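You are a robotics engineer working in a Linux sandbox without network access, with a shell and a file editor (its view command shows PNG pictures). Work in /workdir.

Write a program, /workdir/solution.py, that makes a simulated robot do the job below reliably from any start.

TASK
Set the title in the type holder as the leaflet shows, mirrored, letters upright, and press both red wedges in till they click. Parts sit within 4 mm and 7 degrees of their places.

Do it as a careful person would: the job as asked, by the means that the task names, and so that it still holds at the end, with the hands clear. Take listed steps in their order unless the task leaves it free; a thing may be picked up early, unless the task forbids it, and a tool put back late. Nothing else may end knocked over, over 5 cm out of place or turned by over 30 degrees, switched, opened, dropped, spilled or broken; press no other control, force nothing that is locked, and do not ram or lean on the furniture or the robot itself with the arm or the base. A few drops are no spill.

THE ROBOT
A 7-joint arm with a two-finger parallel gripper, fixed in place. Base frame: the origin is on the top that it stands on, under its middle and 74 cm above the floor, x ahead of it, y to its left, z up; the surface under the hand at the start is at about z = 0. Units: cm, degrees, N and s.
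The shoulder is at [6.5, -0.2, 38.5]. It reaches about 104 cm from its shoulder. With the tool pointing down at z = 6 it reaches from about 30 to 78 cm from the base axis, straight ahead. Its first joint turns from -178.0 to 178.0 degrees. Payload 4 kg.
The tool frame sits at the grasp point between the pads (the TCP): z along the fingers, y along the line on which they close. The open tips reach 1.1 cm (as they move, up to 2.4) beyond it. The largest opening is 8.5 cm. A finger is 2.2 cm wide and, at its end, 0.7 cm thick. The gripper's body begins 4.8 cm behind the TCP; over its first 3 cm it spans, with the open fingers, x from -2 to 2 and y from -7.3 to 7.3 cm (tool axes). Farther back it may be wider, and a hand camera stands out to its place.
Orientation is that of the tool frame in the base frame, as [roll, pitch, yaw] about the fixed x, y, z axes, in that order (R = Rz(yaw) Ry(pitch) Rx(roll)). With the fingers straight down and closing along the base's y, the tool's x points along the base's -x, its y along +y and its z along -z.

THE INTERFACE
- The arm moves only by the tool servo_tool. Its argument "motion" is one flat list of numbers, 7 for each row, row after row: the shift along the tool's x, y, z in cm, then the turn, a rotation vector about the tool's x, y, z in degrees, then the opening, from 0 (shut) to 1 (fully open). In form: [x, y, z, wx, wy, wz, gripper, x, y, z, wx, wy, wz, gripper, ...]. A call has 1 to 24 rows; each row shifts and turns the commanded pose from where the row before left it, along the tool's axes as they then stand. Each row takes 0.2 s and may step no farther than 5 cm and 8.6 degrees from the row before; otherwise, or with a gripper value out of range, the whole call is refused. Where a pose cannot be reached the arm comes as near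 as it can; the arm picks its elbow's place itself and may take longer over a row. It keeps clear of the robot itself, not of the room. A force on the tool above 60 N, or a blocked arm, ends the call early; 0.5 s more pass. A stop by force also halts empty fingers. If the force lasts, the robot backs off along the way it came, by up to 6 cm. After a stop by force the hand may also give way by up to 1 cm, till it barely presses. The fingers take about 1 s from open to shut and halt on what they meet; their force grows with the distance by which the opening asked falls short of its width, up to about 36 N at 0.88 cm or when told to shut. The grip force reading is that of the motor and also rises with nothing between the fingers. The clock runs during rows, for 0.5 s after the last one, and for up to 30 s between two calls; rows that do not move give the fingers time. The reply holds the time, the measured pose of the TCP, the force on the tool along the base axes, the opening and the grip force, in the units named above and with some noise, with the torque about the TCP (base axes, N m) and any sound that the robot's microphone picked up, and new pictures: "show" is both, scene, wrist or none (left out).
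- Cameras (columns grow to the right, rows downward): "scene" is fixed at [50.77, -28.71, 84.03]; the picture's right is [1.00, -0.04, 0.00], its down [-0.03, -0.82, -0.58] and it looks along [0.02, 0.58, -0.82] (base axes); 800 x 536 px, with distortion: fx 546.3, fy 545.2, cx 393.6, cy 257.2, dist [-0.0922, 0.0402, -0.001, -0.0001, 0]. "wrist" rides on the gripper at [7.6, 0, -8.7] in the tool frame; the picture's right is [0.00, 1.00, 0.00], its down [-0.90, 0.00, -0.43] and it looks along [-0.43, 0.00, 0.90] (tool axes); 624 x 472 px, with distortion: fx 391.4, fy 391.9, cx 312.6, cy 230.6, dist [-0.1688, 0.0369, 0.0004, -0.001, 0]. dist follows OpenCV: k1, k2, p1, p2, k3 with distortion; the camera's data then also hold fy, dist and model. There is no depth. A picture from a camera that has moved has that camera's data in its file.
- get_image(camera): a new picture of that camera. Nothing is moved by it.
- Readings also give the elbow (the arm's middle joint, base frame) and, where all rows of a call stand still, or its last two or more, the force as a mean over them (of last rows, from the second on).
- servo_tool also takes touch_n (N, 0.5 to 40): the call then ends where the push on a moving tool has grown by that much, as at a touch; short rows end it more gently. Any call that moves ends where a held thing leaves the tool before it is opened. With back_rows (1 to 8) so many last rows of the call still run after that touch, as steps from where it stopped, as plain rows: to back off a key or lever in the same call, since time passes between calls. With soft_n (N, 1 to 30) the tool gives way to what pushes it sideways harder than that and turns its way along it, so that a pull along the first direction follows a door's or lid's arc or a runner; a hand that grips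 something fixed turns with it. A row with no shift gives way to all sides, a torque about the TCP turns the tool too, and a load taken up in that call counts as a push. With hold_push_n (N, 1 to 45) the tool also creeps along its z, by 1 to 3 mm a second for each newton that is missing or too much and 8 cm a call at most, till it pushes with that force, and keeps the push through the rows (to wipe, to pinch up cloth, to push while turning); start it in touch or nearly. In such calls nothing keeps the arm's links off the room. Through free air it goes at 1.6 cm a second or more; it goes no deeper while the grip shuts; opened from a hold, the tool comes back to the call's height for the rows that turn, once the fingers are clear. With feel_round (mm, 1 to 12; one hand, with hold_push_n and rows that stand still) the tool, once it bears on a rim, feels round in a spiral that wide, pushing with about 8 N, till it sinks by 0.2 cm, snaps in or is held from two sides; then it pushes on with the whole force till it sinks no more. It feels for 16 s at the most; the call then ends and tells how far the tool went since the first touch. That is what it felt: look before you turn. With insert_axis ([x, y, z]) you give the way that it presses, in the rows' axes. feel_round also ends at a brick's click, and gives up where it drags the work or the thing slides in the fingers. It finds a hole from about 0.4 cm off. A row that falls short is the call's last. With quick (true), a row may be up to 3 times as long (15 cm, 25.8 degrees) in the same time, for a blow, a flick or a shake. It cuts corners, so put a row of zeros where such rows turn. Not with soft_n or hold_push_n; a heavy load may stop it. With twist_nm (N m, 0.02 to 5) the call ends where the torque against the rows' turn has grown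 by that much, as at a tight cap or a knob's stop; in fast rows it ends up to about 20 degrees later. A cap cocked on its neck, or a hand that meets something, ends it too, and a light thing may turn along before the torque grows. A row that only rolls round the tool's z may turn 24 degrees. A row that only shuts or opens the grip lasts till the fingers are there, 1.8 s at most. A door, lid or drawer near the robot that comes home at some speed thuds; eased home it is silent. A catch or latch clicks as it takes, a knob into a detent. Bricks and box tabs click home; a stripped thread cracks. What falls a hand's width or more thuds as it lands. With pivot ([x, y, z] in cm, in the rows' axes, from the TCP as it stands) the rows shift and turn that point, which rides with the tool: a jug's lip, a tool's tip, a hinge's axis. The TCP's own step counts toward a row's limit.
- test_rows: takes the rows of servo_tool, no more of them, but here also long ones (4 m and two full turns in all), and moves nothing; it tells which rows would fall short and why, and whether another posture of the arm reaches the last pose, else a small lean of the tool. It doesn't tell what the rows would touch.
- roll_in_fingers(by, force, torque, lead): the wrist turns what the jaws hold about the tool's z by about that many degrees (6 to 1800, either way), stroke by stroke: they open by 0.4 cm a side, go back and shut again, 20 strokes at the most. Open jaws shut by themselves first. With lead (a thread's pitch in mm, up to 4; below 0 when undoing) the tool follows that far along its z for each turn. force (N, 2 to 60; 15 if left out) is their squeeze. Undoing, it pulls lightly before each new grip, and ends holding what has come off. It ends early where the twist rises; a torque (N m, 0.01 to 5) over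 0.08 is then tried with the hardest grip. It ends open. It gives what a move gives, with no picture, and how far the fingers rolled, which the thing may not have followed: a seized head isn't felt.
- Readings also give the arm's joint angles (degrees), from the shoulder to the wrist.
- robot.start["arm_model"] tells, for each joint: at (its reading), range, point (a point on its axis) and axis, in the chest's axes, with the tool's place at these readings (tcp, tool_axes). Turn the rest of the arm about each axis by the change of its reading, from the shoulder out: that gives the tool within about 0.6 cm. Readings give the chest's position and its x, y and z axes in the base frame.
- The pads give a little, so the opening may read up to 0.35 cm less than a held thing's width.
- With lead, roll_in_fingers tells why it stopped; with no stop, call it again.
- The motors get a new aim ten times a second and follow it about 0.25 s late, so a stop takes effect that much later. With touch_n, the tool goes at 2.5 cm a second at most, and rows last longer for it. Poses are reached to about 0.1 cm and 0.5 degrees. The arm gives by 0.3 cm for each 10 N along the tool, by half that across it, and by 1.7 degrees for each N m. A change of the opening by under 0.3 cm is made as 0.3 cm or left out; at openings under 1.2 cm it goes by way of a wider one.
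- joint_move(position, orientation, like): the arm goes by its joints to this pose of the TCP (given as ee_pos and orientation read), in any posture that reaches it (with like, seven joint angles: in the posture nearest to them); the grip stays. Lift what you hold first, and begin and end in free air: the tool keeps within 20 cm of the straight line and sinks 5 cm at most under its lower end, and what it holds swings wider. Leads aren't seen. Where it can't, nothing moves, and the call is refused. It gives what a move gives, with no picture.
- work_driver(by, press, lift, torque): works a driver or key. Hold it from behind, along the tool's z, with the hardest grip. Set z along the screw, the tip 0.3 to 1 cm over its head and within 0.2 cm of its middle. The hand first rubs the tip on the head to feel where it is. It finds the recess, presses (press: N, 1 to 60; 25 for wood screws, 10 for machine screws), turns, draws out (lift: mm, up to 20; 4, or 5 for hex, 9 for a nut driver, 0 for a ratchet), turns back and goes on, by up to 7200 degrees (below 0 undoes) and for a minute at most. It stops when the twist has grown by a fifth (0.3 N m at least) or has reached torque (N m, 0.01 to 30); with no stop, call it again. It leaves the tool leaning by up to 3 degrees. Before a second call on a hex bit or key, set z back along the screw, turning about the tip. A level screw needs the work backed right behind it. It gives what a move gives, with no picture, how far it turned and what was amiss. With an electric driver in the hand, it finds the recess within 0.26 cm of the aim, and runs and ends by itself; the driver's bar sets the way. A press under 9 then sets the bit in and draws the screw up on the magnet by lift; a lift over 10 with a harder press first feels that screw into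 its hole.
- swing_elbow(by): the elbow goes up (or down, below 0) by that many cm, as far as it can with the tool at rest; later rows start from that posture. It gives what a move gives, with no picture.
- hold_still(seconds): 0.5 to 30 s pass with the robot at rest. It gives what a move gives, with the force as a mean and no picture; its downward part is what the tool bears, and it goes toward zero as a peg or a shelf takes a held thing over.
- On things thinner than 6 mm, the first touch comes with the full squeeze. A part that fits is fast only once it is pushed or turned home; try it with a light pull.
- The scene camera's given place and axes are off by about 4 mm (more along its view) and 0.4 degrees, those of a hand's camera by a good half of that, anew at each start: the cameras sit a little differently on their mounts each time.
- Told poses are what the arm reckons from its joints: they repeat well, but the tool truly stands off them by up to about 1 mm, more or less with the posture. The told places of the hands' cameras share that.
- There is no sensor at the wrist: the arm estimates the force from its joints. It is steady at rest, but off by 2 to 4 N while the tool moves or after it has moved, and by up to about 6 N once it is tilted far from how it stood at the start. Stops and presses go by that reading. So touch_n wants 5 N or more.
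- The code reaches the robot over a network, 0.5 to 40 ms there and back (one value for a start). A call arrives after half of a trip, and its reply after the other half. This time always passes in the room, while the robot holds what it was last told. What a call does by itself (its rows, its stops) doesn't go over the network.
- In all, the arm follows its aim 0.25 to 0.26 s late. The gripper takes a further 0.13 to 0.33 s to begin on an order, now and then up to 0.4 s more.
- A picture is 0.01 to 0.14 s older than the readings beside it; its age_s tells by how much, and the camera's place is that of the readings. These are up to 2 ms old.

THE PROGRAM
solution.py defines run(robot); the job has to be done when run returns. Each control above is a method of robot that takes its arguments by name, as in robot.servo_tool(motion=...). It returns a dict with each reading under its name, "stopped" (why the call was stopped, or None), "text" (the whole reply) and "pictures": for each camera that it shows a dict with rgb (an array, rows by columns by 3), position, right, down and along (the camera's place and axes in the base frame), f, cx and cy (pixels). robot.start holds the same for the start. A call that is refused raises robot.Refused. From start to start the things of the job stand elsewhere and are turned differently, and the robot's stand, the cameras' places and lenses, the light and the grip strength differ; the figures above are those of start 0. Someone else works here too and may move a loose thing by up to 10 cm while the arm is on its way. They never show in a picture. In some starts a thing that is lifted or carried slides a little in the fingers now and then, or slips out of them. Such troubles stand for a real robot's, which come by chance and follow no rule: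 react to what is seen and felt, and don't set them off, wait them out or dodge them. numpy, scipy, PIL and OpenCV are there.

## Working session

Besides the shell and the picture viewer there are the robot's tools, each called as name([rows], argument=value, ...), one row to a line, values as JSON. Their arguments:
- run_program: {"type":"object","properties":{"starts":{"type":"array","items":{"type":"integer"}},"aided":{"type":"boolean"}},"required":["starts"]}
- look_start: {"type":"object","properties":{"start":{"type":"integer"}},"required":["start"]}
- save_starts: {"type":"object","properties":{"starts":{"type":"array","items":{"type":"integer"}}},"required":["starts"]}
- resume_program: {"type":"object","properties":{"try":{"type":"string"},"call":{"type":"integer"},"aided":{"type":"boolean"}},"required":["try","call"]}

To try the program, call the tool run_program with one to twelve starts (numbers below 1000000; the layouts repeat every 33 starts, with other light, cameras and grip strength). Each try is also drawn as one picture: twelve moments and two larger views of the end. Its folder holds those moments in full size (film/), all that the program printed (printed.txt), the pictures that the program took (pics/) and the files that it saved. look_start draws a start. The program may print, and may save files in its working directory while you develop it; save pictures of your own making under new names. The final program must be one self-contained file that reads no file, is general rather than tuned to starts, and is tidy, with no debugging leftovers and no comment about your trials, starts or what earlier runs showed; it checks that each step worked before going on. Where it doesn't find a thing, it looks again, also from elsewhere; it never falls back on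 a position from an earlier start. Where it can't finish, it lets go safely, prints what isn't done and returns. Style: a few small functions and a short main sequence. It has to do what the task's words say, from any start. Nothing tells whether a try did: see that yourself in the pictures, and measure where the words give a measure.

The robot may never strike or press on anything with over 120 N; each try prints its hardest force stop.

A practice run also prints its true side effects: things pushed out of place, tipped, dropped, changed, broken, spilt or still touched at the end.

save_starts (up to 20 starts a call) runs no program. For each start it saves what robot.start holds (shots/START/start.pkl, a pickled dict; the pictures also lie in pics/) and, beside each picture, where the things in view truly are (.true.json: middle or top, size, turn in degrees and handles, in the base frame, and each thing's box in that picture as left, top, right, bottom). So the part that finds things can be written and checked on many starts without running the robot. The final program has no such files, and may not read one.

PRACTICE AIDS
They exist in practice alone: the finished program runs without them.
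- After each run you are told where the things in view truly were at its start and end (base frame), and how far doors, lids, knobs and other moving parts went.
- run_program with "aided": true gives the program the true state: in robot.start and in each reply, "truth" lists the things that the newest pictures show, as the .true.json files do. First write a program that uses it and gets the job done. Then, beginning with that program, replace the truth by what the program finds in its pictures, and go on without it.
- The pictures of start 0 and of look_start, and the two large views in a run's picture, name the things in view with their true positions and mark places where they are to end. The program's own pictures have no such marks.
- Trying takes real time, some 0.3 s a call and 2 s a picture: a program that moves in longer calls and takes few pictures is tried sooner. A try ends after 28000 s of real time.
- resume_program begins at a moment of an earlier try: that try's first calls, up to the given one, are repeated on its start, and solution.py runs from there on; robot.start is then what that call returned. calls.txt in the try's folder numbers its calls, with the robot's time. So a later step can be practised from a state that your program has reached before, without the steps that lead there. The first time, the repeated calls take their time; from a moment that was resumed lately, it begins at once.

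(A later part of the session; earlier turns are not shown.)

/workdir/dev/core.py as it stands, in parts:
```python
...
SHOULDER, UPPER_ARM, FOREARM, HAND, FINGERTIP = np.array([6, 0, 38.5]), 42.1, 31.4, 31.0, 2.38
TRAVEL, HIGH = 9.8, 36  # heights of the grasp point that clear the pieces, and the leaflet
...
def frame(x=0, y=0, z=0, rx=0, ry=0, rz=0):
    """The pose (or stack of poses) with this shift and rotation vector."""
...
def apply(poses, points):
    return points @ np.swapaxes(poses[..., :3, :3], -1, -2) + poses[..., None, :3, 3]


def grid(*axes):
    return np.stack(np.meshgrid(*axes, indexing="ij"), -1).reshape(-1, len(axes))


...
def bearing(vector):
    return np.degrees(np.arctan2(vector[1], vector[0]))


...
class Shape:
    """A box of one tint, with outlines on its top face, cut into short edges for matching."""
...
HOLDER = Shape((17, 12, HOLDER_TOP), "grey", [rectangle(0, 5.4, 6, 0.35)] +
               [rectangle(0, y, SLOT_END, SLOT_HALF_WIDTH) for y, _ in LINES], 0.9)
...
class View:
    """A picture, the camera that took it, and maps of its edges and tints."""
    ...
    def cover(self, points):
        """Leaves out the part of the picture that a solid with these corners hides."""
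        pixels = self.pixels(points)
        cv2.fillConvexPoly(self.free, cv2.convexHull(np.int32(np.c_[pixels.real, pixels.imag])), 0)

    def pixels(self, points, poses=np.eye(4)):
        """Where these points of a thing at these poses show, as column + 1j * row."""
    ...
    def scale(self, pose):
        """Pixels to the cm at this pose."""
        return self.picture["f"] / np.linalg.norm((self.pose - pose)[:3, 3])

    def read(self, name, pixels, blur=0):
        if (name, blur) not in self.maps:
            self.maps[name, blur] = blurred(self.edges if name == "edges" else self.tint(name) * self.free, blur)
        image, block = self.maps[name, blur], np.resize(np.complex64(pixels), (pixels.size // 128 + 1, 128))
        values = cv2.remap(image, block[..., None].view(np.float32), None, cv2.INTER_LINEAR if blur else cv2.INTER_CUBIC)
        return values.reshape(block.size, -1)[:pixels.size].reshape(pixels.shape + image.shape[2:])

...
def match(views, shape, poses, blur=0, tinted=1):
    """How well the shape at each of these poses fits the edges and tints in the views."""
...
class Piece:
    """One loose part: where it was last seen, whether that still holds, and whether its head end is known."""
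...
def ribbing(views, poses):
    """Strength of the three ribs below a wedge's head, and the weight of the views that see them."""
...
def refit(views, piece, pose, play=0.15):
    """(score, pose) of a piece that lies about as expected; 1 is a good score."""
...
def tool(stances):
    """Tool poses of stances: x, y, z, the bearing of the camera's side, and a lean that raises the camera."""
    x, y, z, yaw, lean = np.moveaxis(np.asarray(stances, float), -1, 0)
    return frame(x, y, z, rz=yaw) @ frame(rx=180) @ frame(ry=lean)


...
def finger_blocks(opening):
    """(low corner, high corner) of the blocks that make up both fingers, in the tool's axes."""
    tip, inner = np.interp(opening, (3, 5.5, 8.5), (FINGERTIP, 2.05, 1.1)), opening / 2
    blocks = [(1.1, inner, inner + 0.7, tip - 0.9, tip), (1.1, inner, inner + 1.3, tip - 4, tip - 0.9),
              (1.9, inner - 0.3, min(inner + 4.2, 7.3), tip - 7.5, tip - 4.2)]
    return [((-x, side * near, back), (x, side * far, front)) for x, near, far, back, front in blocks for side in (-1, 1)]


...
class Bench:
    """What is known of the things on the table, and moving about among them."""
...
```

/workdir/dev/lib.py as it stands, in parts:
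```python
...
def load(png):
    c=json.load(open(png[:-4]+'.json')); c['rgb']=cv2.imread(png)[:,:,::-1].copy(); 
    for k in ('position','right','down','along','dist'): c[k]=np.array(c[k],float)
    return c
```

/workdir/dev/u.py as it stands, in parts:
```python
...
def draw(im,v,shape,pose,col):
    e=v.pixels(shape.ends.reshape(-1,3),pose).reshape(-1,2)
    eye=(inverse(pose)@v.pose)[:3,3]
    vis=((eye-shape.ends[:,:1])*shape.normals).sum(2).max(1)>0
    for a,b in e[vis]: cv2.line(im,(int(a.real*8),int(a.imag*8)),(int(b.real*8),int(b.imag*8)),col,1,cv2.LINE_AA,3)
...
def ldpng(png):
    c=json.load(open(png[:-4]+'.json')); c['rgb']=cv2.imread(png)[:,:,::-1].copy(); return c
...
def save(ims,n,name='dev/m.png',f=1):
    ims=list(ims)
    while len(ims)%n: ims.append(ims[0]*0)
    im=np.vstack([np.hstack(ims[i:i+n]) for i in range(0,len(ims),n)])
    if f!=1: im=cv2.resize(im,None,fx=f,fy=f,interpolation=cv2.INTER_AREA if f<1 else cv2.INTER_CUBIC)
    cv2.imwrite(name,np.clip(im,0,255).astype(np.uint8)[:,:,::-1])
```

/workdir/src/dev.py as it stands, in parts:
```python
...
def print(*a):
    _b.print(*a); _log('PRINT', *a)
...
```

run_program(starts=[1], aided=true)

```text
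start 1: the program ran to its end; ended at 1787 s after 1391 calls; force stops 0; side effects: none; picture: runs/012_start1/film.png
truly, at the start (base frame, cm): type holder middle [52.2, 11.2, 1.2], turned -59.0 degrees; letter m type middle [34.3, 5.7, 1.9], turned 48.0 degrees; letter i type middle [38.8, 1.4, 1.9], turned 51.0 degrees; letter n type middle [39.6, -6.7, 1.9], turned 48.0 degrees; letter u type middle [35.1, -2.4, 1.9], turned 49.0 degrees; letter t type middle [27.1, -1.8, 1.9], turned 51.0 degrees; letter e type middle [36.0, -10.4, 1.9], turned 42.0 degrees; letter s type middle [30.7, 1.9, 1.9], turned 42.0 degrees; spacer block middle [60.6, 32.8, 1.8], turned 49.0 degrees; figure two type middle [64.3, 36.5, 1.9], turned 51.0 degrees; figure zero type middle [65.9, 20.4, 1.9], turned 49.0 degrees; figure two type middle [65.1, 28.5, 1.9], turned 48.0 degrees; figure six type middle [57.0, 29.1, 1.9], turned 40.0 degrees; spacer block middle [68.7, 32.2, 1.8], turned 40.0 degrees; locking wedge middle [77.0, 35.4, 0.7], turned 80.0 degrees; locking wedge middle [73.2, 27.9, 2.2], turned 46.0 degrees
truly, at the end (base frame, cm): type holder middle [52.2, 11.3, 1.2], turned -60.0 degrees; letter m type middle [57.2, 8.0, 2.8], turned -60.0 degrees; letter i type middle [56.4, 9.4, 2.8], turned -59.0 degrees; letter n type middle [55.7, 10.6, 2.8], turned -59.0 degrees; letter u type middle [54.8, 12.2, 2.8], turned -59.0 degrees; letter t type middle [53.9, 13.6, 2.8], turned -59.0 degrees; letter e type middle [53.2, 15.0, 2.8], turned -60.0 degrees; letter s type middle [52.4, 16.2, 2.8], turned -60.0 degrees; spacer block middle [52.7, 5.8, 2.7], turned 120.0 degrees; figure two type middle [50.4, 9.9, 2.8], turned -60.0 degrees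; figure zero type middle [51.0, 8.7, 2.8], turned -60.0 degrees; figure two type middle [51.7, 7.6, 2.8], turned -60.0 degrees; figure six type middle [49.7, 11.1, 2.8], turned -60.0 degrees; spacer block middle [68.7, 32.2, 1.8], turned 40.0 degrees; locking wedge middle [77.0, 35.4, 0.7], turned 80.0 degrees; locking wedge middle [51.6, 17.6, 3.1], turned 122.0 degrees
wedge: the arm fell short of its aim
wedge: the arm fell short of its aim
wedge: the arm fell short of its aim
wedge: the arm fell short of its aim
wedge: the arm fell short of its aim
wedge: the arm fell short of its aim
wedge: the arm fell short of its aim
wedge: the arm fell short of its aim
wedge: the arm fell short of its aim
wedge: the arm fell short of its aim
wedge: the arm fell short of its aim
wedge: the arm fell short of its aim
wedge: the arm fell short of its aim
wedge: the arm fell short of its aim
wedge: the arm fell short of its aim
wedge: the arm fell short of its aim
wedge: the arm fell short of its aim
wedge: the arm fell short of its aim
wedge: the arm fell short of its aim
wedge: the arm fell short of its aim
wedge: the arm fell short of its aim
wedge: the arm fell short of its aim
wedge: the arm fell short of its aim
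wedge: the arm fell short of its aim
wedge: the arm fell short of its aim
wedge: the arm fell short of its aim
wedge: the arm fell short of its aim
wedge: the arm fell short of its aim
wedge: the arm fell short of its aim
wedge: the arm fell short of its aim
False
st recent call last):
  File "solution.py", line 1127, in run
    try: _run(robot)
         ~~~~^^^^^^^
  File "solution.py", line 1058, in run
    print(set_line(bench, line))
          ~~~~~~~~^^^^^^^^^^^^^
  File "solution.py", line 1039, in set_line
    advance(bench, piece, place)
    ~~~~~~~^^^^^^^^^^^^^^^^^^^^^
  File "solution.py", line 1021, in advance
    for stands in ([0] * (piece.headed or staged), [1, 2, 3, 4] * (stand == 5), [stand]):
                                                   ~~~~~~~~~~~~~^~~~~~~~~~~~~~
TypeError: can't multiply sequence by non-int of type 'numpy.bool'
```

```bash
cd /workdir && wc -l runs/012_start1/log.txt; cut -c1-190 runs/012_start1/log.txt | head -120
```

```text
381 runs/012_start1/log.txt
[   0 v0] find_holder 1.31 (52.18 10.39 1.20 y-60 up) 
[   0 v0] find_leaflet 1.14 (32.65 29.20 13.20 y49 up[-0.0, 0.87, 0.5]) 
[  17 v1] find_holder 1.56 (52.40 11.25 1.20 y-59 up) 
[  46 v7] calibrate 0.88 [ 0.03 -0.04 -0.14] (52.20 11.16 1.20 y-60 up) 
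[  46 v7] get_bearings red [[74.0, 28.0], [77.0, 34.0]] 74s
[  60 v10] note R (31.56 -6.17 1.90 y40 up) headed=True fit 0.79  
[  60 v10] note E (35.99 -10.52 1.90 y41 up) headed=True fit 0.66 TRUE d[ 0.01  0.12 -0.  ] y42 t0 
[  60 v10] note U (35.18 -2.46 1.90 y49 up) headed=True fit 0.89 TRUE d[-0.08  0.06 -0.  ] y49 t0 
[  60 v10] note T (27.10 -1.85 1.90 y51 up) headed=True fit 0.79 TRUE d[0.   0.05 0.  ] y51 t0 
[  60 v10] note N (39.63 -6.80 1.90 y48 up) headed=True fit 0.85 TRUE d[-0.03  0.1   0.  ] y48 t0 
[  60 v10] note I (38.80 1.27 1.90 y51 up) headed=True fit 0.77 TRUE d[-0.    0.13  0.  ] y51 t0 
[  60 v10] note S (30.72 1.87 1.90 y42 up) headed=True fit 0.78 TRUE d[-0.02  0.03 -0.  ] y42 t0 
[  60 v10] note spacer (36.25 -12.94 1.01 y-36 up[0.34, 0.86, 0.38]) headed=True fit 0.69 TRUE d[24.35 45.74  0.79] y49 t0 
[  60 v10] survey [35.1 -3.1] r12 lost: ['M', 'wedge', '2', '0', '2', '6', 'spacer', 'wedge', '5'] 48s
[  98 v13] note 0 (65.95 20.33 1.90 y48 up) headed=True fit 0.74 TRUE d[-0.05  0.07 -0.  ] y49 t0 
[  98 v13] note 2 (65.14 28.39 1.90 y49 up) headed=True fit 0.66 TRUE d[-0.04  0.11  0.  ] y48 t0 
[  98 v13] note 5 (61.50 24.65 1.90 y41 up) headed=True fit 0.64  
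[  98 v13] note 6 (57.07 28.99 1.90 y39 up) headed=True fit 0.68 TRUE d[-0.07  0.11 -0.  ] y40 t0 
[  98 v13] note wedge (73.24 27.80 2.20 y44 up) headed=True fit 1.63 TRUE d[-0.04  0.1  -0.  ] y46 t0 
[  98 v13] note spacer (60.69 32.73 1.75 y49 up) headed=True fit 0.92 TRUE d[-0.09  0.07  0.05] y49 t0 
[  98 v13] note wedge (73.99 28.57 1.00 y-140 up[-0.97, 0.03, -0.26]) headed=True fit 0.98 TRUE d[-0.79 -0.67  1.2 ] y46 t0 
[  98 v13] survey [65.19 27.45] r12 lost: ['M', '2'] 63s
[ 122 v16] refit confirm S 0.87 d[ 0.01 -0.01] -0.9 TRUE d[-0.04  0.04  0.  ] y42 t0 
[ 122 v16] refit confirm spacer 0.31 d[-0.1   0.02] -3.3 TRUE d[24.45 45.7   0.79] y49 t0 
[ 122 v16] note M (34.34 5.61 1.78 y47 up[0.05, 0.06, 1.0]) headed=False fit 0.96 TRUE d[-0.04  0.09  0.12] y48 t0 
[ 122 v16] note spacer (37.43 -12.64 0.80 y112 up[0.92, -0.36, 0.13]) headed=True fit 0.73 TRUE d[23.17 45.44  1.  ] y49 t0 
[ 122 v16] survey [35.19 -2.48] r15 lost: ['2'] 41s
[ 122 v16] plan_grasp M w1.8+1.4 held[0.2  0.   2.78] [ 35.   6.   5.  47. -10.] -> [ 57.   8.   6. -60. -13.] 
[ 134 v17] refit confirm M 0.98 d[0.04 0.08] -0.6 TRUE d[-0.02  0.01  0.12] y48 t0 
[ 144 v17] pick M w1.80 J[  4  41 -18 127  38  27  -8] 34s
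[ 148 v18] holder True 0.83 [-0.01 -0.  ] -0.04
[ 148 v18] refit insert M 0.75 d[-0.09 -0.04] 0.6 TRUE d[ 0.06 -0.05  0.12] y-59 t3 
[ 159 v19] holder True 0.89 [0.01 0.01] -0.03
[ 159 v19] refit confirm M 1.01 d[-0.02  0.02] 0.0 TRUE d[-0.06  0.07  0.  ] y-59 t0 
[ 159 v19] insert M known=True off[-0.02  0.02 -0.  ] J[ -3  54  -7  84  -8  49 -56] 32s
[ 159 v19] plan_grasp I w1.8+1.4 held[0.8  0.   2.18] [38.  1.  4. 51.  0.] -> [ 56.  10.   5. -60.   0.] 
[ 167 v20] refit confirm I 1.07 d[0.04 0.04] -0.2 TRUE d[-0.02  0.08 -0.  ] y51 t0 
[ 177 v20] pick I w1.80 J[-12  40 -17 130  43  16   8] 30s
[ 182 v21] holder True 0.84 [-0.02  0.  ] 0.01
[ 182 v21] refit insert I 1.00 d[ 0.04 -0.02] -0.6 TRUE d[-0.06  0.06 -0.  ] y-60 t1 
[ 193 v22] holder True 0.90 [-0.02 -0.  ] 0.00
[ 193 v22] refit confirm I 1.06 d[-0.03 -0.04] -0.0 TRUE d[-0.06  0.06 -0.  ] y-60 t0 
[ 193 v22] insert I known=True off[-0.03 -0.04  0.  ] J[ 12  50   2  93  -2  38 -69] 33s
[ 193 v22] plan_grasp N w1.8+1.4 held[0.6  0.   2.38] [39. -7.  4. 48.  0.] -> [ 55.  11.   5. -60.  -0.] 
[ 200 v23] refit confirm N 1.05 d[0.03 0.02] -0.1 TRUE d[-0.04  0.06  0.  ] y48 t0 
[ 209 v23] pick N w1.80 J[-27  41 -20 126  43  20  18] 27s
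[ 214 v24] holder True 0.87 [-0.01 -0.  ] 0.06
[ 214 v24] refit insert N 0.88 d[0.07 0.01] -0.2 TRUE d[-0.05  0.13 -0.12] y-59 t1 
[ 224 v25] holder True 0.86 [0.03 0.01] -0.10
[ 224 v25] refit confirm N 1.03 d[-0.06  0.02] 0.8 TRUE d[0.01 0.09 0.  ] y-59 t0 
[ 224 v25] insert N known=True off[-0.06  0.02  0.  ] J[ 14  49   2  94  -3  37 -69] 34s
[ 224 v25] plan_grasp U w1.8+1.4 held[0.5  0.   2.38] [35. -3.  4. 49.  0.] -> [ 55.  13.   5. -60.  -0.] 
[ 232 v26] refit confirm U 1.06 d[0.03 0.02] -0.1 TRUE d[-0.09  0.02 -0.  ] y49 t0 
[ 242 v26] pick U w1.80 J[-15  38 -13 136  50  10   5] 29s
[ 246 v27] holder True 0.88 [-0.   -0.02] 0.06
[ 246 v27] refit insert U 0.89 d[ 0.02 -0.03] 1.8 TRUE d[-0.04  0.05 -0.01] y-59 t0 
[ 257 v28] holder True 0.92 [0.   0.03] 0.01
[ 257 v28] refit confirm U 1.05 d[-0.05 -0.03] 0.6 TRUE d[-0.07  0.09  0.  ] y-59 t0 
[ 257 v28] insert U known=True off[-0.05 -0.03  0.  ] J[ 16  49   3  96  -3  36 -71] 33s
[ 257 v28] plan_grasp T w1.8+1.4 held[0.8  0.   2.28] [ 27.  -2.   4.  51. -20.] -> [ 54.  14.   5. -60. -20.] 
[ 264 v29] refit confirm T 1.05 d[0.06 0.02] -0.1 TRUE d[-0.03 -0.    0.  ] y51 t0 
[ 274 v29] pick T w1.80 J[  4  42 -11 137  47  27 -10] 29s
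[ 282 v30] holder True 0.69 [ 0.3  -0.05] 0.16
[ 282 v30] refit insert T 0.44 d[ 0.21 -0.02] -0.0 TRUE d[-0.13  0.24  0.05] y-59 t0 
[ 293 v31] holder True 0.72 [-0.27 -0.02] -0.05
[ 293 v31] refit confirm T 1.04 d[ 0.02 -0.02] 0.3 TRUE d[-0.02  0.16  0.  ] y-59 t0 
[ 293 v31] insert T known=True off[ 0.02 -0.02  0.  ] J[ -1  55 -10  86 -13  49 -55] 44s
[ 293 v31] plan_grasp E w1.8+1.4 held[ 0.5  -0.    3.08] [ 36. -11.   5.  41.   0.] -> [ 53.  15.   6. -59.  -0.] 4s
[ 304 v32] refit confirm E 1.05 d[0.03 0.02] -0.1 TRUE d[-0.    0.09  0.  ] y42 t0 
[ 313 v32] pick E w1.80 J[-32  39 -16 131  43  14  19] 32s
[ 318 v33] holder True 0.81 [-0.03  0.05] -0.05
[ 318 v33] refit insert E 0.92 d[0.06 0.01] -0.3 TRUE d[-0.08  0.12  0.  ] y-59 t1 
[ 328 v34] holder True 0.85 [ 0.03 -0.  ] -0.10
[ 328 v34] refit confirm E 1.04 d[-0.02  0.03] -0.3 TRUE d[-0.09  0.02  0.  ] y-59 t0 
[ 328 v34] insert E known=True off[-0.02  0.03 -0.  ] J[ 22  48   6  97  -8  35 -71] 33s
[ 328 v34] plan_grasp S w1.8+1.4 held[0.8  0.   2.28] [ 30.   2.   4.  41. -10.] -> [ 52.  16.   5. -60. -10.] 
[ 336 v35] refit confirm S 1.05 d[0.04 0.04] 0.0 TRUE d[-0.04 -0.02 -0.  ] y42 t0 
[ 346 v35] pick S w1.80 J[  5  39  -8 136  36  17  -6] 28s
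[ 350 v36] holder True 0.68 [ 0.03 -0.03] 0.07
[ 350 v36] refit insert S 0.76 d[0.15 0.02] -0.3 TRUE d[-0.14  0.17 -0.04] y-59 t0 
[ 361 v37] holder True 0.68 [-0.03  0.03] 0.08
[ 361 v37] refit confirm S 1.06 d[ 0.05 -0.02] -0.6 TRUE d[-0.02  0.03  0.  ] y-59 t0 
[ 361 v37] insert S known=True off[ 0.05 -0.02 -0.  ] J[ 12  50  -2  95 -12  39 -64] 35s
[ 361 v37] plan_grasp wedge w1.8+1.4 held[-0.7  -0.    2.58] [73. 28.  5. 44. 10.] -> [ 52.  18.   6. 121.  10.] 
[ 369 v38] refit confirm wedge 1.22 d[-0.07  0.03] 0.5 TRUE d[ 0.03  0.13 -0.  ] y46 t0 
[ 379 v38] pick wedge w1.80 J[ 14  71 -21  45  19  58  16] 29s
[ 382 v39] holder True 0.54 [ 0.03 -0.03] -0.04
[ 382 v39] refit insert wedge 0.68 d[-0.    0.04] 8.2 TRUE d[-0.04  0.2   0.03] y120 t0 
[ 388 v39] go touch 0.09 above F[1.6, -1.4, -0.3] 6s
[ 392 v40] holder True 0.61 [0.   0.02] -0.06
[ 392 v40] refit confirm wedge 0.95 d[ 0.04 -0.04] 0.2 TRUE d[-0.08  0.16  0.1 ] y121 t0 
[ 392 v40] insert wedge known=True off[ 0.04 -0.04  0.  ] J[ -9  58 -42  94  36  44  76] 30s
[ 398 v40] go touch 0.62 above F[0.0, 0.0, 1.1] 6s
[ 402 v40] send heard snap F[-6.1, -3.6, 23.8] 
[ 404 v40] go RAISED the arm fell short of its aim
[ 404 v40] press RAISED the arm fell short of its aim
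[ 404 v40] PRINT wedge: the arm fell short of its aim
[ 420 v43] holder True 0.62 [-0.01  0.01] 0.00
[ 420 v43] note wedge (51.67 17.42 3.10 y126 up) headed=True fit 1.02 TRUE d[-0.07  0.08 -0.  ] y121 t0 
[ 420 v43] survey [51.68 17.44] r8 lost: ['2'] 27s
[ 430 v43] go touch 0.52 above F[1.1, -1.5, 1.3] 6s
[ 441 v43] go RAISED the arm fell short of its aim
[ 441 v43] press RAISED the arm fell short of its aim
[ 441 v43] PRINT wedge: the arm fell short of its aim
[ 457 v46] holder True 0.64 [-0. -0.] 0.00
[ 457 v46] note wedge (51.68 17.42 3.10 y125 up) headed=False fit 1.02 TRUE d[-0.08  0.08 -0.  ] y121 t0 
[ 457 v46] survey [51.67 17.42] r8 lost: ['2'] 27s
[ 467 v46] go touch 0.52 above F[0.6, -1.7, 1.0] 7s
[ 478 v46] go RAISED the arm fell short of its aim
[ 478 v46] press RAISED the arm fell short of its aim
[ 478 v46] PRINT wedge: the arm fell short of its aim
[ 493 v49] holder True 0.63 [ 0.01 -0.01] -0.04
[ 493 v49] note wedge (51.66 17.42 3.10 y126 up) headed=True fit 1.02 TRUE d[-0.06  0.08 -0.  ] y121 t0 
[ 493 v49] survey [51.68 17.42] r8 lost: ['2'] 25s
[ 503 v49] go touch 0.51 above F[2.1, -1.7, 0.9] 6s
[ 514 v49] go RAISED the arm fell short of its aim
[ 514 v49] press RAISED the arm fell short of its aim
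[ 514 v49] PRINT wedge: the arm fell short of its aim
[ 530 v52] holder True 0.63 [-0.01  0.01] 0.02
[ 530 v52] note wedge (51.68 17.42 3.10 y125 up) headed=True fit 1.05 TRUE d[-0.08  0.08 -0.  ] y121 t0 
```

```bash
cd /workdir; cut -c1-190 runs/012_start1/log.txt | tail -n +268 | grep -v "holder True" | grep -v "^ " | tail -75; nproc; free -g | head -2
```

```text
[1356 v118] go RAISED the arm fell short of its aim
[1356 v118] press RAISED the arm fell short of its aim
[1356 v118] PRINT wedge: the arm fell short of its aim
[1372 v121] note wedge (51.72 17.44 3.10 y124 up) headed=True fit 1.02 TRUE d[-0.12  0.06  0.  ] y122 t0 
[1372 v121] survey [51.72 17.44] r8 lost: ['2'] 27s
[1382 v121] go touch 0.49 above F[0.5, -2.2, 0.0] 7s
[1393 v121] go RAISED the arm fell short of its aim
[1393 v121] press RAISED the arm fell short of its aim
[1393 v121] PRINT wedge: the arm fell short of its aim
[1408 v124] note wedge (51.72 17.45 3.10 y125 up) headed=True fit 1.02 TRUE d[-0.12  0.15 -0.  ] y122 t0 
[1408 v124] survey [51.72 17.44] r8 lost: ['2'] 26s
[1419 v124] go touch 0.50 above F[1.2, -2.9, 1.4] 6s
[1430 v124] go RAISED the arm fell short of its aim
[1430 v124] press RAISED the arm fell short of its aim
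[1430 v124] PRINT wedge: the arm fell short of its aim
[1446 v127] note wedge (51.75 17.46 3.10 y123 up) headed=True fit 1.01 TRUE d[-0.15  0.14  0.  ] y122 t0 
[1446 v127] survey [51.72 17.45] r8 lost: ['2'] 27s
[1456 v127] go touch 0.49 above F[0.7, -1.9, 0.8] 6s
[1467 v127] go RAISED the arm fell short of its aim
[1467 v127] press RAISED the arm fell short of its aim
[1467 v127] PRINT wedge: the arm fell short of its aim
[1482 v130] note wedge (51.74 17.44 3.10 y124 up) headed=True fit 1.02 TRUE d[-0.14  0.16  0.  ] y122 t0 
[1482 v130] survey [51.75 17.46] r8 lost: ['2'] 27s
[1493 v130] go touch 0.51 above F[0.7, -3.5, 1.1] 6s
[1504 v130] go RAISED the arm fell short of its aim
[1504 v130] press RAISED the arm fell short of its aim
[1504 v130] PRINT wedge: the arm fell short of its aim
[1521 v133] note wedge (51.72 17.46 3.10 y125 up) headed=True fit 1.03 TRUE d[-0.12  0.14  0.  ] y122 t0 
[1521 v133] survey [51.74 17.44] r8 lost: ['2'] 26s
[1521 v133] PRINT False
[1521 v133] plan_grasp spacer w1.8+1.4 held[0.   0.   2.68] [61. 33.  4. 49.  0.] -> [ 53.   6.   5. 120.  -0.] 
[1529 v134] refit confirm spacer 0.99 d[-0.01  0.02] -0.4 TRUE d[-0.07  0.07  0.05] y49 t0 
[1538 v134] pick spacer w1.80 J[ 26  63 -10  61  11  57  11] 26s
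[1546 v135] refit insert spacer 0.89 d[-0.05 -0.03] 1.2 TRUE d[-0.14  0.09 -0.01] y121 t0 
[1556 v136] refit confirm spacer 0.76 d[-0.02  0.04] 0.6 TRUE d[-0.08  0.17  0.05] y120 t0 
[1556 v136] insert spacer known=True off[-0.02  0.04  0.  ] J[-11  50 -28 101  36  37  82] 41s
[1572 v139] refit confirm spacer 0.30 d[-0.07 -0.11] 0.8 TRUE d[15.3  18.63  1.9 ] y120 t0 
[1572 v139] survey [34.51 -2.97] r15 lost: ['spacer', '2'] 28s
[1590 v142] refit confirm wedge 0.05 d[0.13 0.25] 0.4 TRUE d[ 3.52  7.   -0.3 ] y80 t90 
[1590 v142] note 2 (64.32 36.44 1.90 y52 up) headed=True fit 0.74 TRUE d[-0.02  0.06  0.  ] y51 t0 
[1590 v142] note wedge (77.09 35.32 0.70 y79 up[-1.0, 0.0, -0.0]) headed=False fit 1.39 TRUE d[-0.09  0.08 -0.  ] y80 t90 
[1590 v142] survey [65.09 28.19] r15 lost: ['spacer'] 35s
[1590 v142] plan_grasp 2 w1.8+1.4 held[ 0.7  -0.    2.18] [65. 28.  4. 49.  0.] -> [ 51.   8.   5. -60.   0.] 
[1602 v143] refit confirm 2 1.05 d[0.01 0.03] -0.2 TRUE d[-0.01  0.09 -0.  ] y48 t0 
[1612 v143] pick 2 w1.80 J[23 65 -5 56  6 60 20] 34s
[1621 v144] refit insert 2 0.88 d[ 0.11 -0.02] -0.5 TRUE d[-0.05  0.1  -0.02] y-60 t0 
[1632 v145] refit confirm 2 1.04 d[0.04 0.03] 1.2 TRUE d[-0.06  0.07  0.  ] y-60 t0 
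[1632 v145] insert 2 known=True off[ 0.04  0.03 -0.  ] J[ 22  46  18 104 -24  33 -48] 43s
[1632 v145] plan_grasp 0 w1.8+1.4 held[0.6  0.   2.18] [66. 20.  4. 49. -0.] -> [ 51.   9.   5. -60.   0.] 
[1639 v146] refit confirm 0 1.06 d[0.03 0.04] 0.3 TRUE d[-0.04  0.03 -0.  ] y49 t0 
[1649 v146] pick 0 w1.80 J[15 62 -7 63  8 55 26] 29s
[1657 v147] refit insert 0 0.90 d[ 0.1  -0.01] -1.2 TRUE d[-0.07  0.16 -0.01] y-59 t0 
[1668 v148] refit confirm 0 1.05 d[-0.05  0.03] 0.4 TRUE d[-0.04  0.03  0.  ] y-59 t0 
[1668 v148] insert 0 known=True off[-0.05  0.03  0.  ] J[ 23  46  18 105 -24  32 -49] 42s
[1668 v148] plan_grasp 2 w1.8+1.4 held[0.7  0.   2.18] [64. 36.  4. 52. -0.] -> [ 50.  10.   5. -60.   0.] 
[1676 v149] refit confirm 2 1.05 d[-0.01  0.04] -0.1 TRUE d[0.01 0.04 0.  ] y51 t0 
[1686 v149] pick 2 w1.80 J[30 70 -4 44  4 67 18] 27s
[1690 v150] refit insert 2 0.92 d[ 0.07 -0.  ] 2.5 TRUE d[-0.03  0.06  0.01] y-59 t0 
[1701 v151] refit confirm 2 1.04 d[0.01 0.02] 1.3 TRUE d[-0.    0.06  0.  ] y-59 t0 
[1701 v151] insert 2 known=True off[ 0.01  0.02 -0.  ] J[ 25  46  18 106 -25  32 -50] 35s
[1701 v151] plan_grasp 6 w1.8+1.4 held[0.6  0.   2.18] [57. 29.  4. 39. -0.] -> [ 49.  12.   5. -60.   0.] 
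[1708 v152] refit confirm 6 1.04 d[0.01 0.  ] 0.1 TRUE d[-0.06  0.11 -0.  ] y40 t0 
[1718 v152] pick 6 w1.80 J[27 56 -4 76  5 48  6] 25s
[1724 v153] refit insert 6 0.93 d[0.04 0.  ] -2.6 TRUE d[-0.06  0.12 -0.  ] y-59 t0 
[1734 v154] refit confirm 6 1.04 d[-0.01  0.03] -0.7 TRUE d[-0.02  0.07  0.  ] y-60 t0 
[1734 v154] insert 6 known=True off[-0.01  0.03 -0.  ] J[ 26  46  17 107 -23  31 -54] 37s
[1751 v157] survey [ 37.43 -12.64] r8 lost: ['spacer'] 24s
[1763 v160] survey [ 37.43 -12.64] r14 lost: ['spacer'] 20s
[1775 v163] survey [ 36.25 -12.94] r8 lost: ['spacer'] 22s
[1787 v166] note spacer (36.37 -13.05 0.07 y-44 up[-0.07, -0.93, 0.35]) headed=True fit 0.68 TRUE d[16.33 18.85  2.63] y120 t0 
[1787 v166] survey [ 36.25 -12.94] r14 lost: [] 20s
[1787 v166] Traceback (most recent call last):
TypeError: can't multiply sequence by non-int of type 'numpy.bool'

[1787 v166] END real 3646s
2
               total        used        free      shared  buff/cache   available
Mem:               3           0           3           0           0           3
```

```bash
cd /workdir && cat >> dev/u.py <<'E'
def ldv(run,n):
    d=pickle.load(open(glob.glob(f'runs/{run}*/v{n:03d}.pkl')[0],'rb')); pic=dict(d['pic']); pic['rgb']=cv2.imdecode(pic['rgb'],1)
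    v=View(pic,d['mount']); v.d=d
    for low, high in finger_blocks(d['width']): v.cover(apply(d['tool'], grid(*zip(low, high))))
    return v
class FakeRobot:
    start={'ee_pos':[40,0,30],'orientation':[180,0,0],'joint angles':[0]*7}
def ldb(v):
    b=Bench(FakeRobot()); d=v.d; b.holder,b.leaflet,b.trays=d['holder'],d['leaflet'],d['trays']
    for p,(n,pose,k,h) in zip(b.pieces,d['pieces']):
        p.pose,p.known,p.headed=pose,k,h
        if pose is not None: p.trail=[pose]
    return b
def ps(p): return 'None' if p is None else '(%.2f %.2f %.2f y%.0f up%s)' % (*p[:3, 3], bearing(p[:, 0]), np.round(p[2, :3], 2).tolist() if p[2, 2] < .999 else '')
E
cat > dev/t1.py <<'E'
exec(open('dev/core.py').read()); exec(open('dev/u.py').read())
save([ldv('012_start1',n).picture['rgb'] for n in range(8,14)],3,f=0.85)
E
python dev/t1.py
```

```text
(no output)
```

View /workdir/dev/m.png

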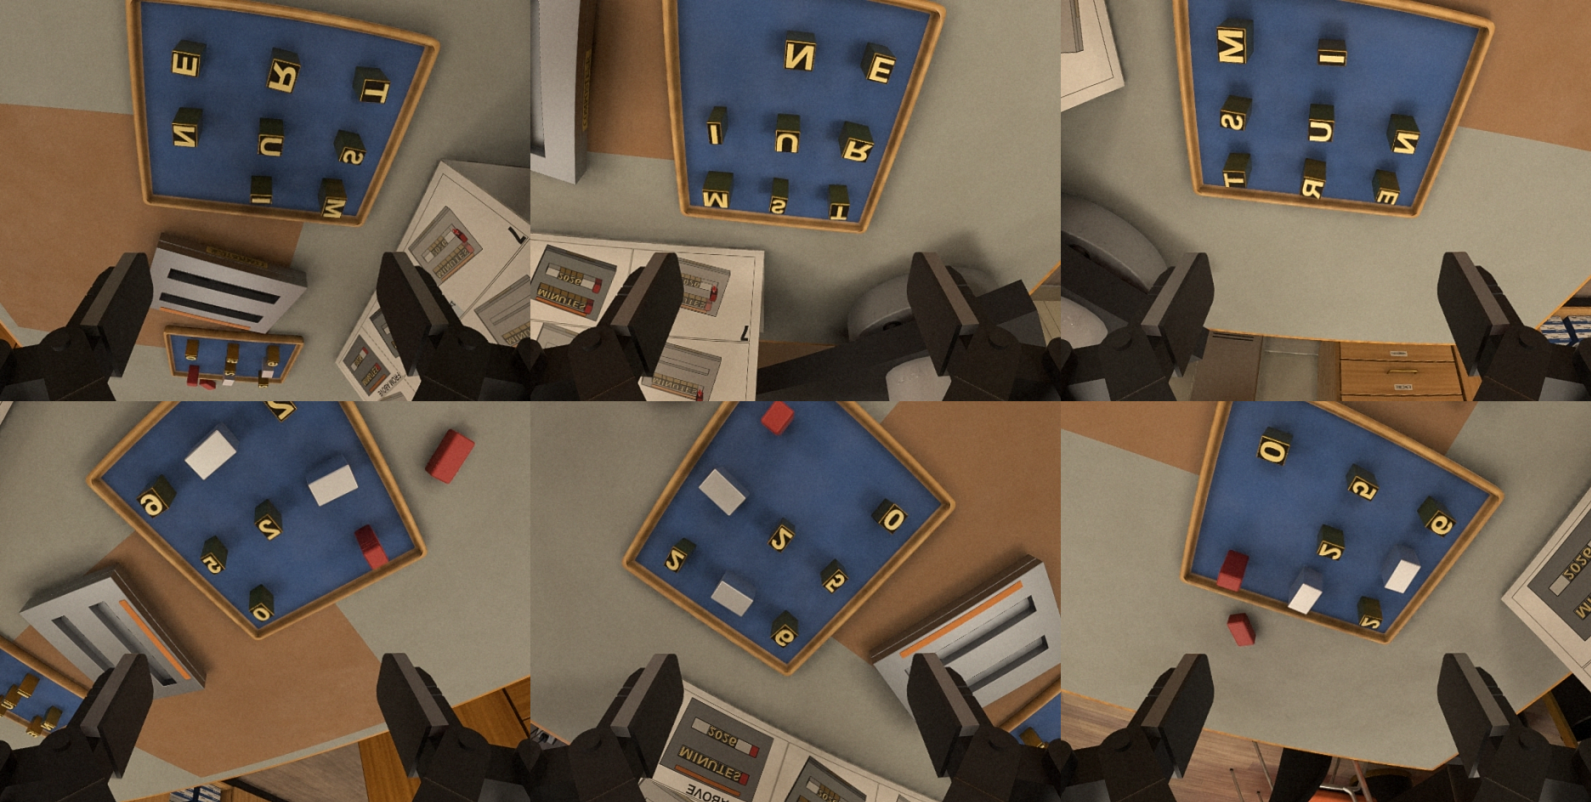

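```bash
cd /workdir && cat > dev/t1.py <<'E'
exec(open('dev/core.py').read()); exec(open('dev/u.py').read())
ims=[]
for n in (30,31,39,40):
    v=ldv('012_start1',n); im=v.picture['rgb'].copy(); H=ldv('012_start1',28).d['holder'] if n<35 else v.d['holder']
    draw(im,v,HOLDER,H,(0,255,0)); ims.append(im)
    xs=np.arange(-.5,.51,.1)
    print(n,'x',match([v],HOLDER,H@frame(xs),0,0));print(n,'xb2',match([v],HOLDER,H@frame(xs),2,0)); print(n,'y',match([v],HOLDER,H@frame(0,xs),0,0))
save(ims,2)
E
python dev/t1.py
```

```text
30 x [0.61 0.61 0.6  0.57 0.59 0.62 0.71 0.66 0.69 0.68 0.66]
30 xb2 [0.58 0.57 0.57 0.56 0.57 0.58 0.63 0.63 0.63 0.63 0.62]
30 y [0.04 0.08 0.12 0.05 0.21 0.62 0.05 0.09 0.06 0.05 0.05]
31 x [0.45 0.44 0.43 0.42 0.44 0.51 0.53 0.47 0.45 0.43 0.41]
31 xb2 [0.56 0.56 0.54 0.54 0.57 0.61 0.62 0.61 0.59 0.55 0.53]
31 y [0.08 0.06 0.13 0.08 0.38 0.51 0.08 0.15 0.07 0.07 0.05]
39 x [0.32 0.3  0.37 0.33 0.35 0.51 0.35 0.29 0.29 0.28 0.41]
39 xb2 [0.34 0.34 0.36 0.37 0.42 0.5  0.47 0.36 0.32 0.34 0.37]
39 y [0.17 0.17 0.19 0.25 0.36 0.51 0.25 0.23 0.17 0.16 0.16]
40 x [0.34 0.43 0.41 0.4  0.39 0.65 0.4  0.36 0.36 0.4  0.46]
40 xb2 [0.41 0.42 0.43 0.44 0.52 0.58 0.5  0.4  0.4  0.44 0.44]
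40 y [0.23 0.21 0.22 0.26 0.31 0.65 0.39 0.28 0.26 0.21 0.2 ]
```

View /workdir/dev/m.png

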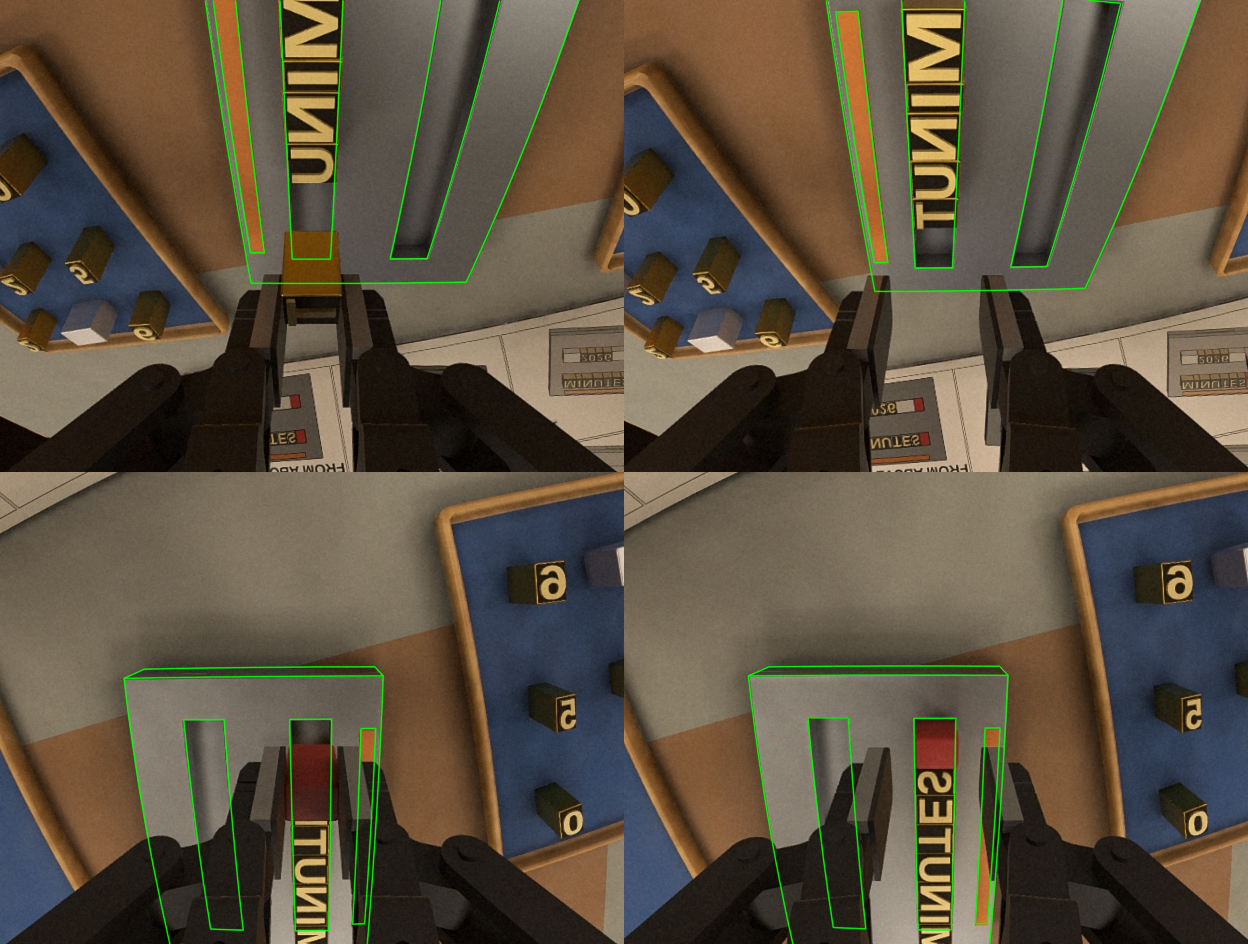

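```bash
cd /workdir && cat > dev/t1.py <<'E'
exec(open('dev/core.py').read()); exec(open('dev/u.py').read())
W=Piece('wedge');S=Piece('spacer')
up=frame(73.24,27.8,2.2,rz=45); ly=frame(77.09,35.32,.7,rz=79)@frame(ry=-90); sl=frame(51.67,17.42,3.1,rz=121)
ims=[]
for nm,p,ns in (('up',up,(11,12,13,38)),('ly',ly,(11,12,13,140,141,142)),('slot',sl,(41,42,43))):
    for n in ns:
        v=ldv('012_start1',n); sc,q=refit([v],W,p)
        r,w=ribbing([v],np.array([q,q@frame(rx=180)]))
        print(nm,n,'%.2f scale %.0f'%(sc,v.scale(q)),np.round(r,3),w,'edges %.2f'%match([v],W.shape,q[None],.7,0)[0])
        c=v.pixels(np.zeros((1,3)),q)[0]; ims.append(cv2.resize(cv2.getRectSubPix(v.picture['rgb'],(80,80),(float(c.real),float(c.imag))),None,fx=3,fy=3,interpolation=cv2.INTER_CUBIC))
save(ims,5)
E
python dev/t1.py
```

```text
up 11 1.08 scale 15 [0.1  0.01] [1. 1.] edges 0.65
up 12 1.18 scale 16 [0. 0.] [0. 0.] edges 0.66
up 13 1.05 scale 14 [0. 0.] [0. 0.] edges 0.62
up 38 1.22 scale 21 [0. 0.] [0. 0.] edges 0.76
ly 11 1.05 scale 14 [0.07 0.06] [0.95 0.95] edges 0.64
ly 12 0.00 scale 14 [0. 0.] [0. 0.] edges 0.00
ly 13 0.87 scale 11 [0.02 0.01] [0.28 0.28] edges 0.54
ly 140 0.89 scale 11 [0.02 0.  ] [0.21 0.21] edges 0.56
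ly 141 0.00 scale 13 [0. 0.] [0. 0.] edges 0.00
ly 142 1.08 scale 12 [0.02 0.03] [1. 1.] edges 0.67
slot 41 0.74 scale 20 [0.16 0.06] [0.78 0.78] edges 0.40
slot 42 0.62 scale 20 [0.01 0.01] [0.16 0.16] edges 0.35
slot 43 0.61 scale 20 [0.15 0.05] [0.8 0.8] edges 0.33
```

View /workdir/dev/m.png

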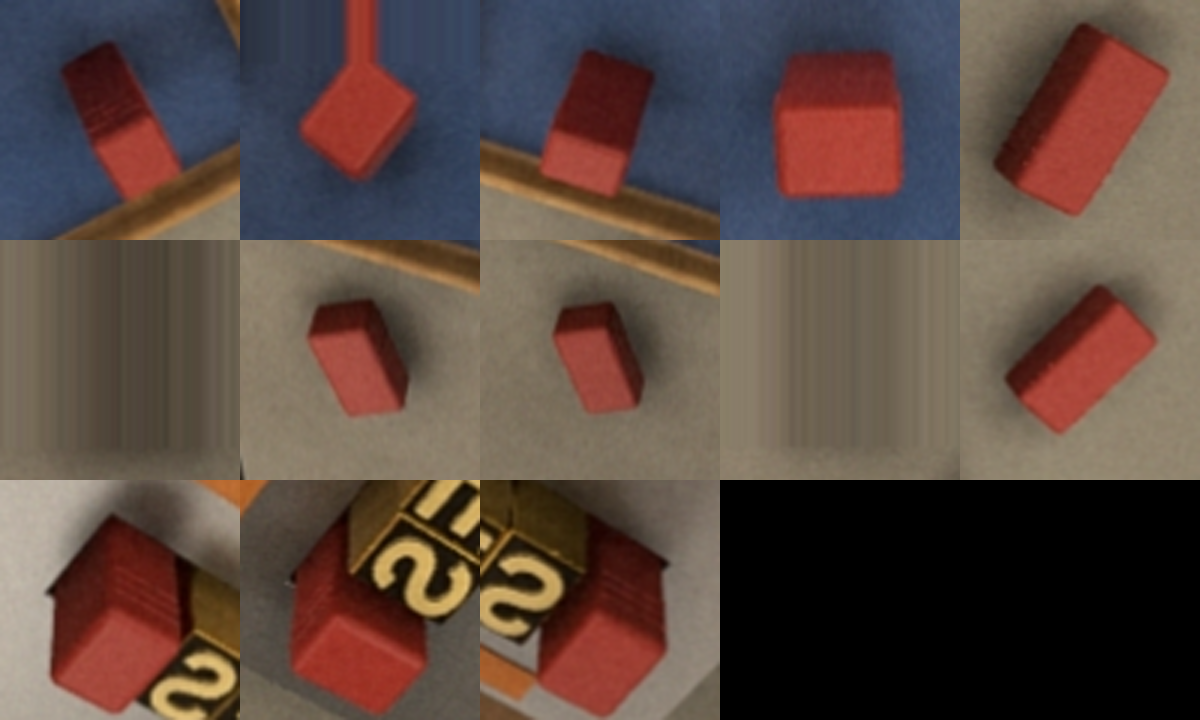

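```bash
cd /workdir && ls runs/006_start0 runs/007_start0 runs/008_start0 | tr '\n' ' ' | cut -c1-1500; python - <<'E'
import pickle,glob
for r in ('006','007','008'):
    for f in sorted(glob.glob(f'/workdir/runs/{r}_start0/*l[0-9].pkl')+glob.glob(f'/workdir/runs/{r}_start0/w[0-9].pkl')):
        if 'cal' in f: continue
        d=pickle.load(open(f,'rb'))
        print(f[14:],d['ee_pos'],d['orientation'],[(t['name'][:10],t['centre'],t['yaw'],t['tilt']) for t in d.get('truth',[]) if t['tilt']>10])
E
```

```text
runs/006_start0: cal0.pkl cal1.pkl cal2.pkl cal3.pkl cal4.pkl cal5.pkl calls.txt f0.pkl f18.pkl f35.pkl f85.pkl film film.png l0.pkl l1.pkl l2.pkl l3.pkl pics printed.txt solution.py w0.pkl w1.pkl w2.pkl  runs/007_start0: calls.txt clk.pkl end.pkl film film.png hov0.pkl hov1.pkl hov2.pkl hov3.pkl hov4.pkl hov5.pkl hov6.pkl hov7.pkl in0.pkl in1.pkl in2.pkl in3.pkl in4.pkl in5.pkl in6.pkl in7.pkl pics pre0.pkl pre1.pkl pre2.pkl pre3.pkl pre4.pkl pre5.pkl pre6.pkl pre7.pkl printed.txt rel0.pkl rel1.pkl rel2.pkl rel3.pkl rel4.pkl rel5.pkl rel6.pkl rel7.pkl shut0.pkl shut1.pkl shut2.pkl shut3.pkl shut4.pkl shut5.pkl shut6.pkl shut7.pkl sl0.pkl sl1.pkl sl2.pkl sl3.pkl sl4.pkl sl5.pkl sl6.pkl solution.py  runs/008_start0: calls.txt clk.pkl end.pkl film film.png gl0.pkl gl1.pkl gl2.pkl gl3.pkl gl4.pkl gl5.pkl hov0.pkl hov1.pkl hov2.pkl hov3.pkl hov4.pkl hov5.pkl hov6.pkl hov7.pkl pics printed.txt rel.pkl solution.py 
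006_start0/l0.pkl [75.59, 44.38, 4.96] [179.9, -35.0, 30.0] [('locking we', [79.0, 46.3, 0.7], -16.0, 90)]
006_start0/l1.pkl [74.56, 43.67, 3.4] [179.6, -55.1, 30.5] [('locking we', [79.0, 46.3, 0.7], -16.0, 90)]
006_start0/l2.pkl [76.6, 42.07, 3.88] [179.9, -50.1, 60.1] [('locking we', [79.0, 46.3, 0.7], -16.0, 90)]
006_start0/l3.pkl [74.12, 46.33, 3.82] [-179.9, -50.0, -0.2] [('locking we', [79.0, 46.3, 0.7], -16.0, 90)]
006_start0/w0.pkl [67.46, 36.26, 7.8] [180.0, 0.0, -37.2] [('locking we', [79.0, 46.3, 0.7], -16.0, 90)]
006_start0/w1.pkl [67.59, 34.98, 7.8] [179.8, 0.1, 52.9] [('locking we', [79.0, 46.3, 0.7], -16.0, 90)]
006_start0/w2.pkl [66.35, 33.2, 6.9] [179.9, -25.2, 53.0] [('locking we', [79.0, 46.3, 0.7], -16.0, 90)]
007_start0/rel0.pkl [54.36, 26.59, 8.85] [-179.9, 0.1, 29.3] [('locking we', [79.0, 46.3, 0.7], -16.0, 90)]
007_start0/rel1.pkl [52.55, 25.65, 7.72] [179.7, 0.3, 33.0] [('letter i t', [55.0, 18.2, 2.9], -3.0, 90), ('locking we', [79.0, 46.3, 0.7], -16.0, 90)]
007_start0/rel2.pkl [52.11, 25.32, 8.79] [179.9, 0.0, 29.2] [('letter i t', [55.0, 18.2, 2.9], -9.0, 90), ('locking we', [79.0, 46.3, 0.7], -16.0, 90)]
007_start0/rel3.pkl [50.5, 24.48, 8.74] [179.9, 0.0, 29.1] [('letter i t', [55.0, 18.2, 2.9], -13.0, 90), ('locking we', [79.0, 46.3, 0.7], -16.0, 90)]
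007_start0/rel4.pkl [49.04, 23.66, 8.77] [-180.0, 0.1, 29.3] [('letter i t', [55.0, 18.2, 2.9], -16.0, 90), ('locking we', [79.0, 46.3, 0.7], -16.0, 90)]
007_start0/rel5.pkl [47.59, 22.87, 8.71] [180.0, 0.1, 29.4] [('letter i t', [55.0, 18.2, 2.9], -18.0, 90), ('locking we', [79.0, 46.3, 0.7], -16.0, 90)]
007_start0/rel6.pkl [46.29, 22.11, 8.84] [-179.9, 0.0, 29.4] [('letter i t', [55.0, 18.2, 2.9], -19.0, 90), ('locking we', [79.0, 46.3, 0.7], -16.0, 90)]
007_start0/rel7.pkl [44.51, 21.14, 8.98] [180.0, -0.1, 29.4] [('letter i t', [55.0, 18.2, 2.9], -19.0, 90), ('locking we', [79.0, 46.3, 0.7], -16.0, 90)]
007_start0/sl0.pkl [54.39, 26.6, 5.83] [-179.9, 0.1, 29.3] [('locking we', [79.0, 46.3, 0.7], -16.0, 90)]
007_start0/sl1.pkl [52.56, 25.67, 4.75] [179.7, 0.3, 33.0] [('letter i t', [55.0, 18.2, 2.9], -2.0, 90), ('locking we', [79.0, 46.3, 0.7], -16.0, 90)]
007_start0/sl2.pkl [52.09, 25.37, 5.74] [179.9, 0.0, 29.2] [('letter i t', [55.0, 18.2, 2.9], -3.0, 90), ('locking we', [79.0, 46.3, 0.7], -16.0, 90)]
007_start0/sl3.pkl [50.54, 24.41, 5.73] [179.9, 0.0, 29.1] [('letter i t', [55.0, 18.2, 2.9], -9.0, 90), ('locking we', [79.0, 46.3, 0.7], -16.0, 90)]
007_start0/sl4.pkl [49.04, 23.58, 5.72] [-180.0, 0.1, 29.3] [('letter i t', [55.0, 18.2, 2.9], -13.0, 90), ('locking we', [79.0, 46.3, 0.7], -16.0, 90)]
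007_start0/sl5.pkl [47.61, 22.8, 5.75] [180.0, 0.1, 29.4] [('letter i t', [55.0, 18.2, 2.9], -15.0, 90), ('locking we', [79.0, 46.3, 0.7], -16.0, 90)]
007_start0/sl6.pkl [46.27, 22.1, 5.8] [-179.9, 0.0, 29.4] [('letter i t', [55.0, 18.2, 2.9], -20.0, 90), ('locking we', [79.0, 46.3, 0.7], -16.0, 90)]
008_start0/gl0.pkl [36.75, 3.74, 8.68] [-179.9, -14.9, 54.9] [('locking we', [79.0, 46.3, 0.7], -16.0, 90)]
008_start0/gl1.pkl [34.94, 7.45, 8.76] [180.0, -12.3, 54.8] [('locking we', [79.0, 46.3, 0.7], -16.0, 90)]
008_start0/gl2.pkl [37.93, -0.56, 8.79] [180.0, -11.9, 54.9] [('locking we', [79.0, 46.3, 0.7], -16.0, 90)]
008_start0/gl3.pkl [31.58, 1.92, 9.06] [180.0, -0.1, 54.8] [('locking we', [79.0, 46.3, 0.7], -16.0, 90)]
008_start0/gl4.pkl [61.2, 36.46, 8.19] [179.8, -24.9, 55.0] [('locking we', [79.0, 46.3, 0.7], -16.0, 90)]
008_start0/gl5.pkl [58.22, 33.46, 8.24] [-179.9, -25.0, 54.9] [('locking we', [79.0, 46.3, 0.7], -16.0, 90)]
```

```bash
cd /workdir && ls runs/012_start1/film | tr '\n' ' '; cat > dev/t1.py <<'E'
exec(open('dev/core.py').read()); exec(open('dev/u.py').read())
d=json.load(open('runs/010_start1/pics/004_scene.json'))
v=View(ldpng('runs/010_start1/pics/004_scene.png')); im=v.picture['rgb'].copy()
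ahead=bearing(frame(50,-35)[:3,3]-SHOULDER); T=tool([*(SHOULDER + frame(rz=ahead)[:3, 0] * 48)[:2], HIGH, ahead, 0])
draw(im,v,Shape((5,5,4.5),''),T@frame(8.5,0,-10.25),(0,255,0))
draw(im,v,Shape((6,9,5),''),T@frame(6,0,-19),(255,0,0))
draw(im,v,Shape((8.4,8.4,25),''),T@frame(0,0,-21.5),(0,0,255))
save([im[250:,250:620]],1,f=2.5)
E
python dev/t1.py
```

```text
00_0s.png 01_44s.png 02_131s.png 03_187s.png 04_299s.png 05_415s.png 06_635s.png 07_870s.png 08_1077s.png 09_1259s.png 10_1549s.png 11_1787s.png 
```

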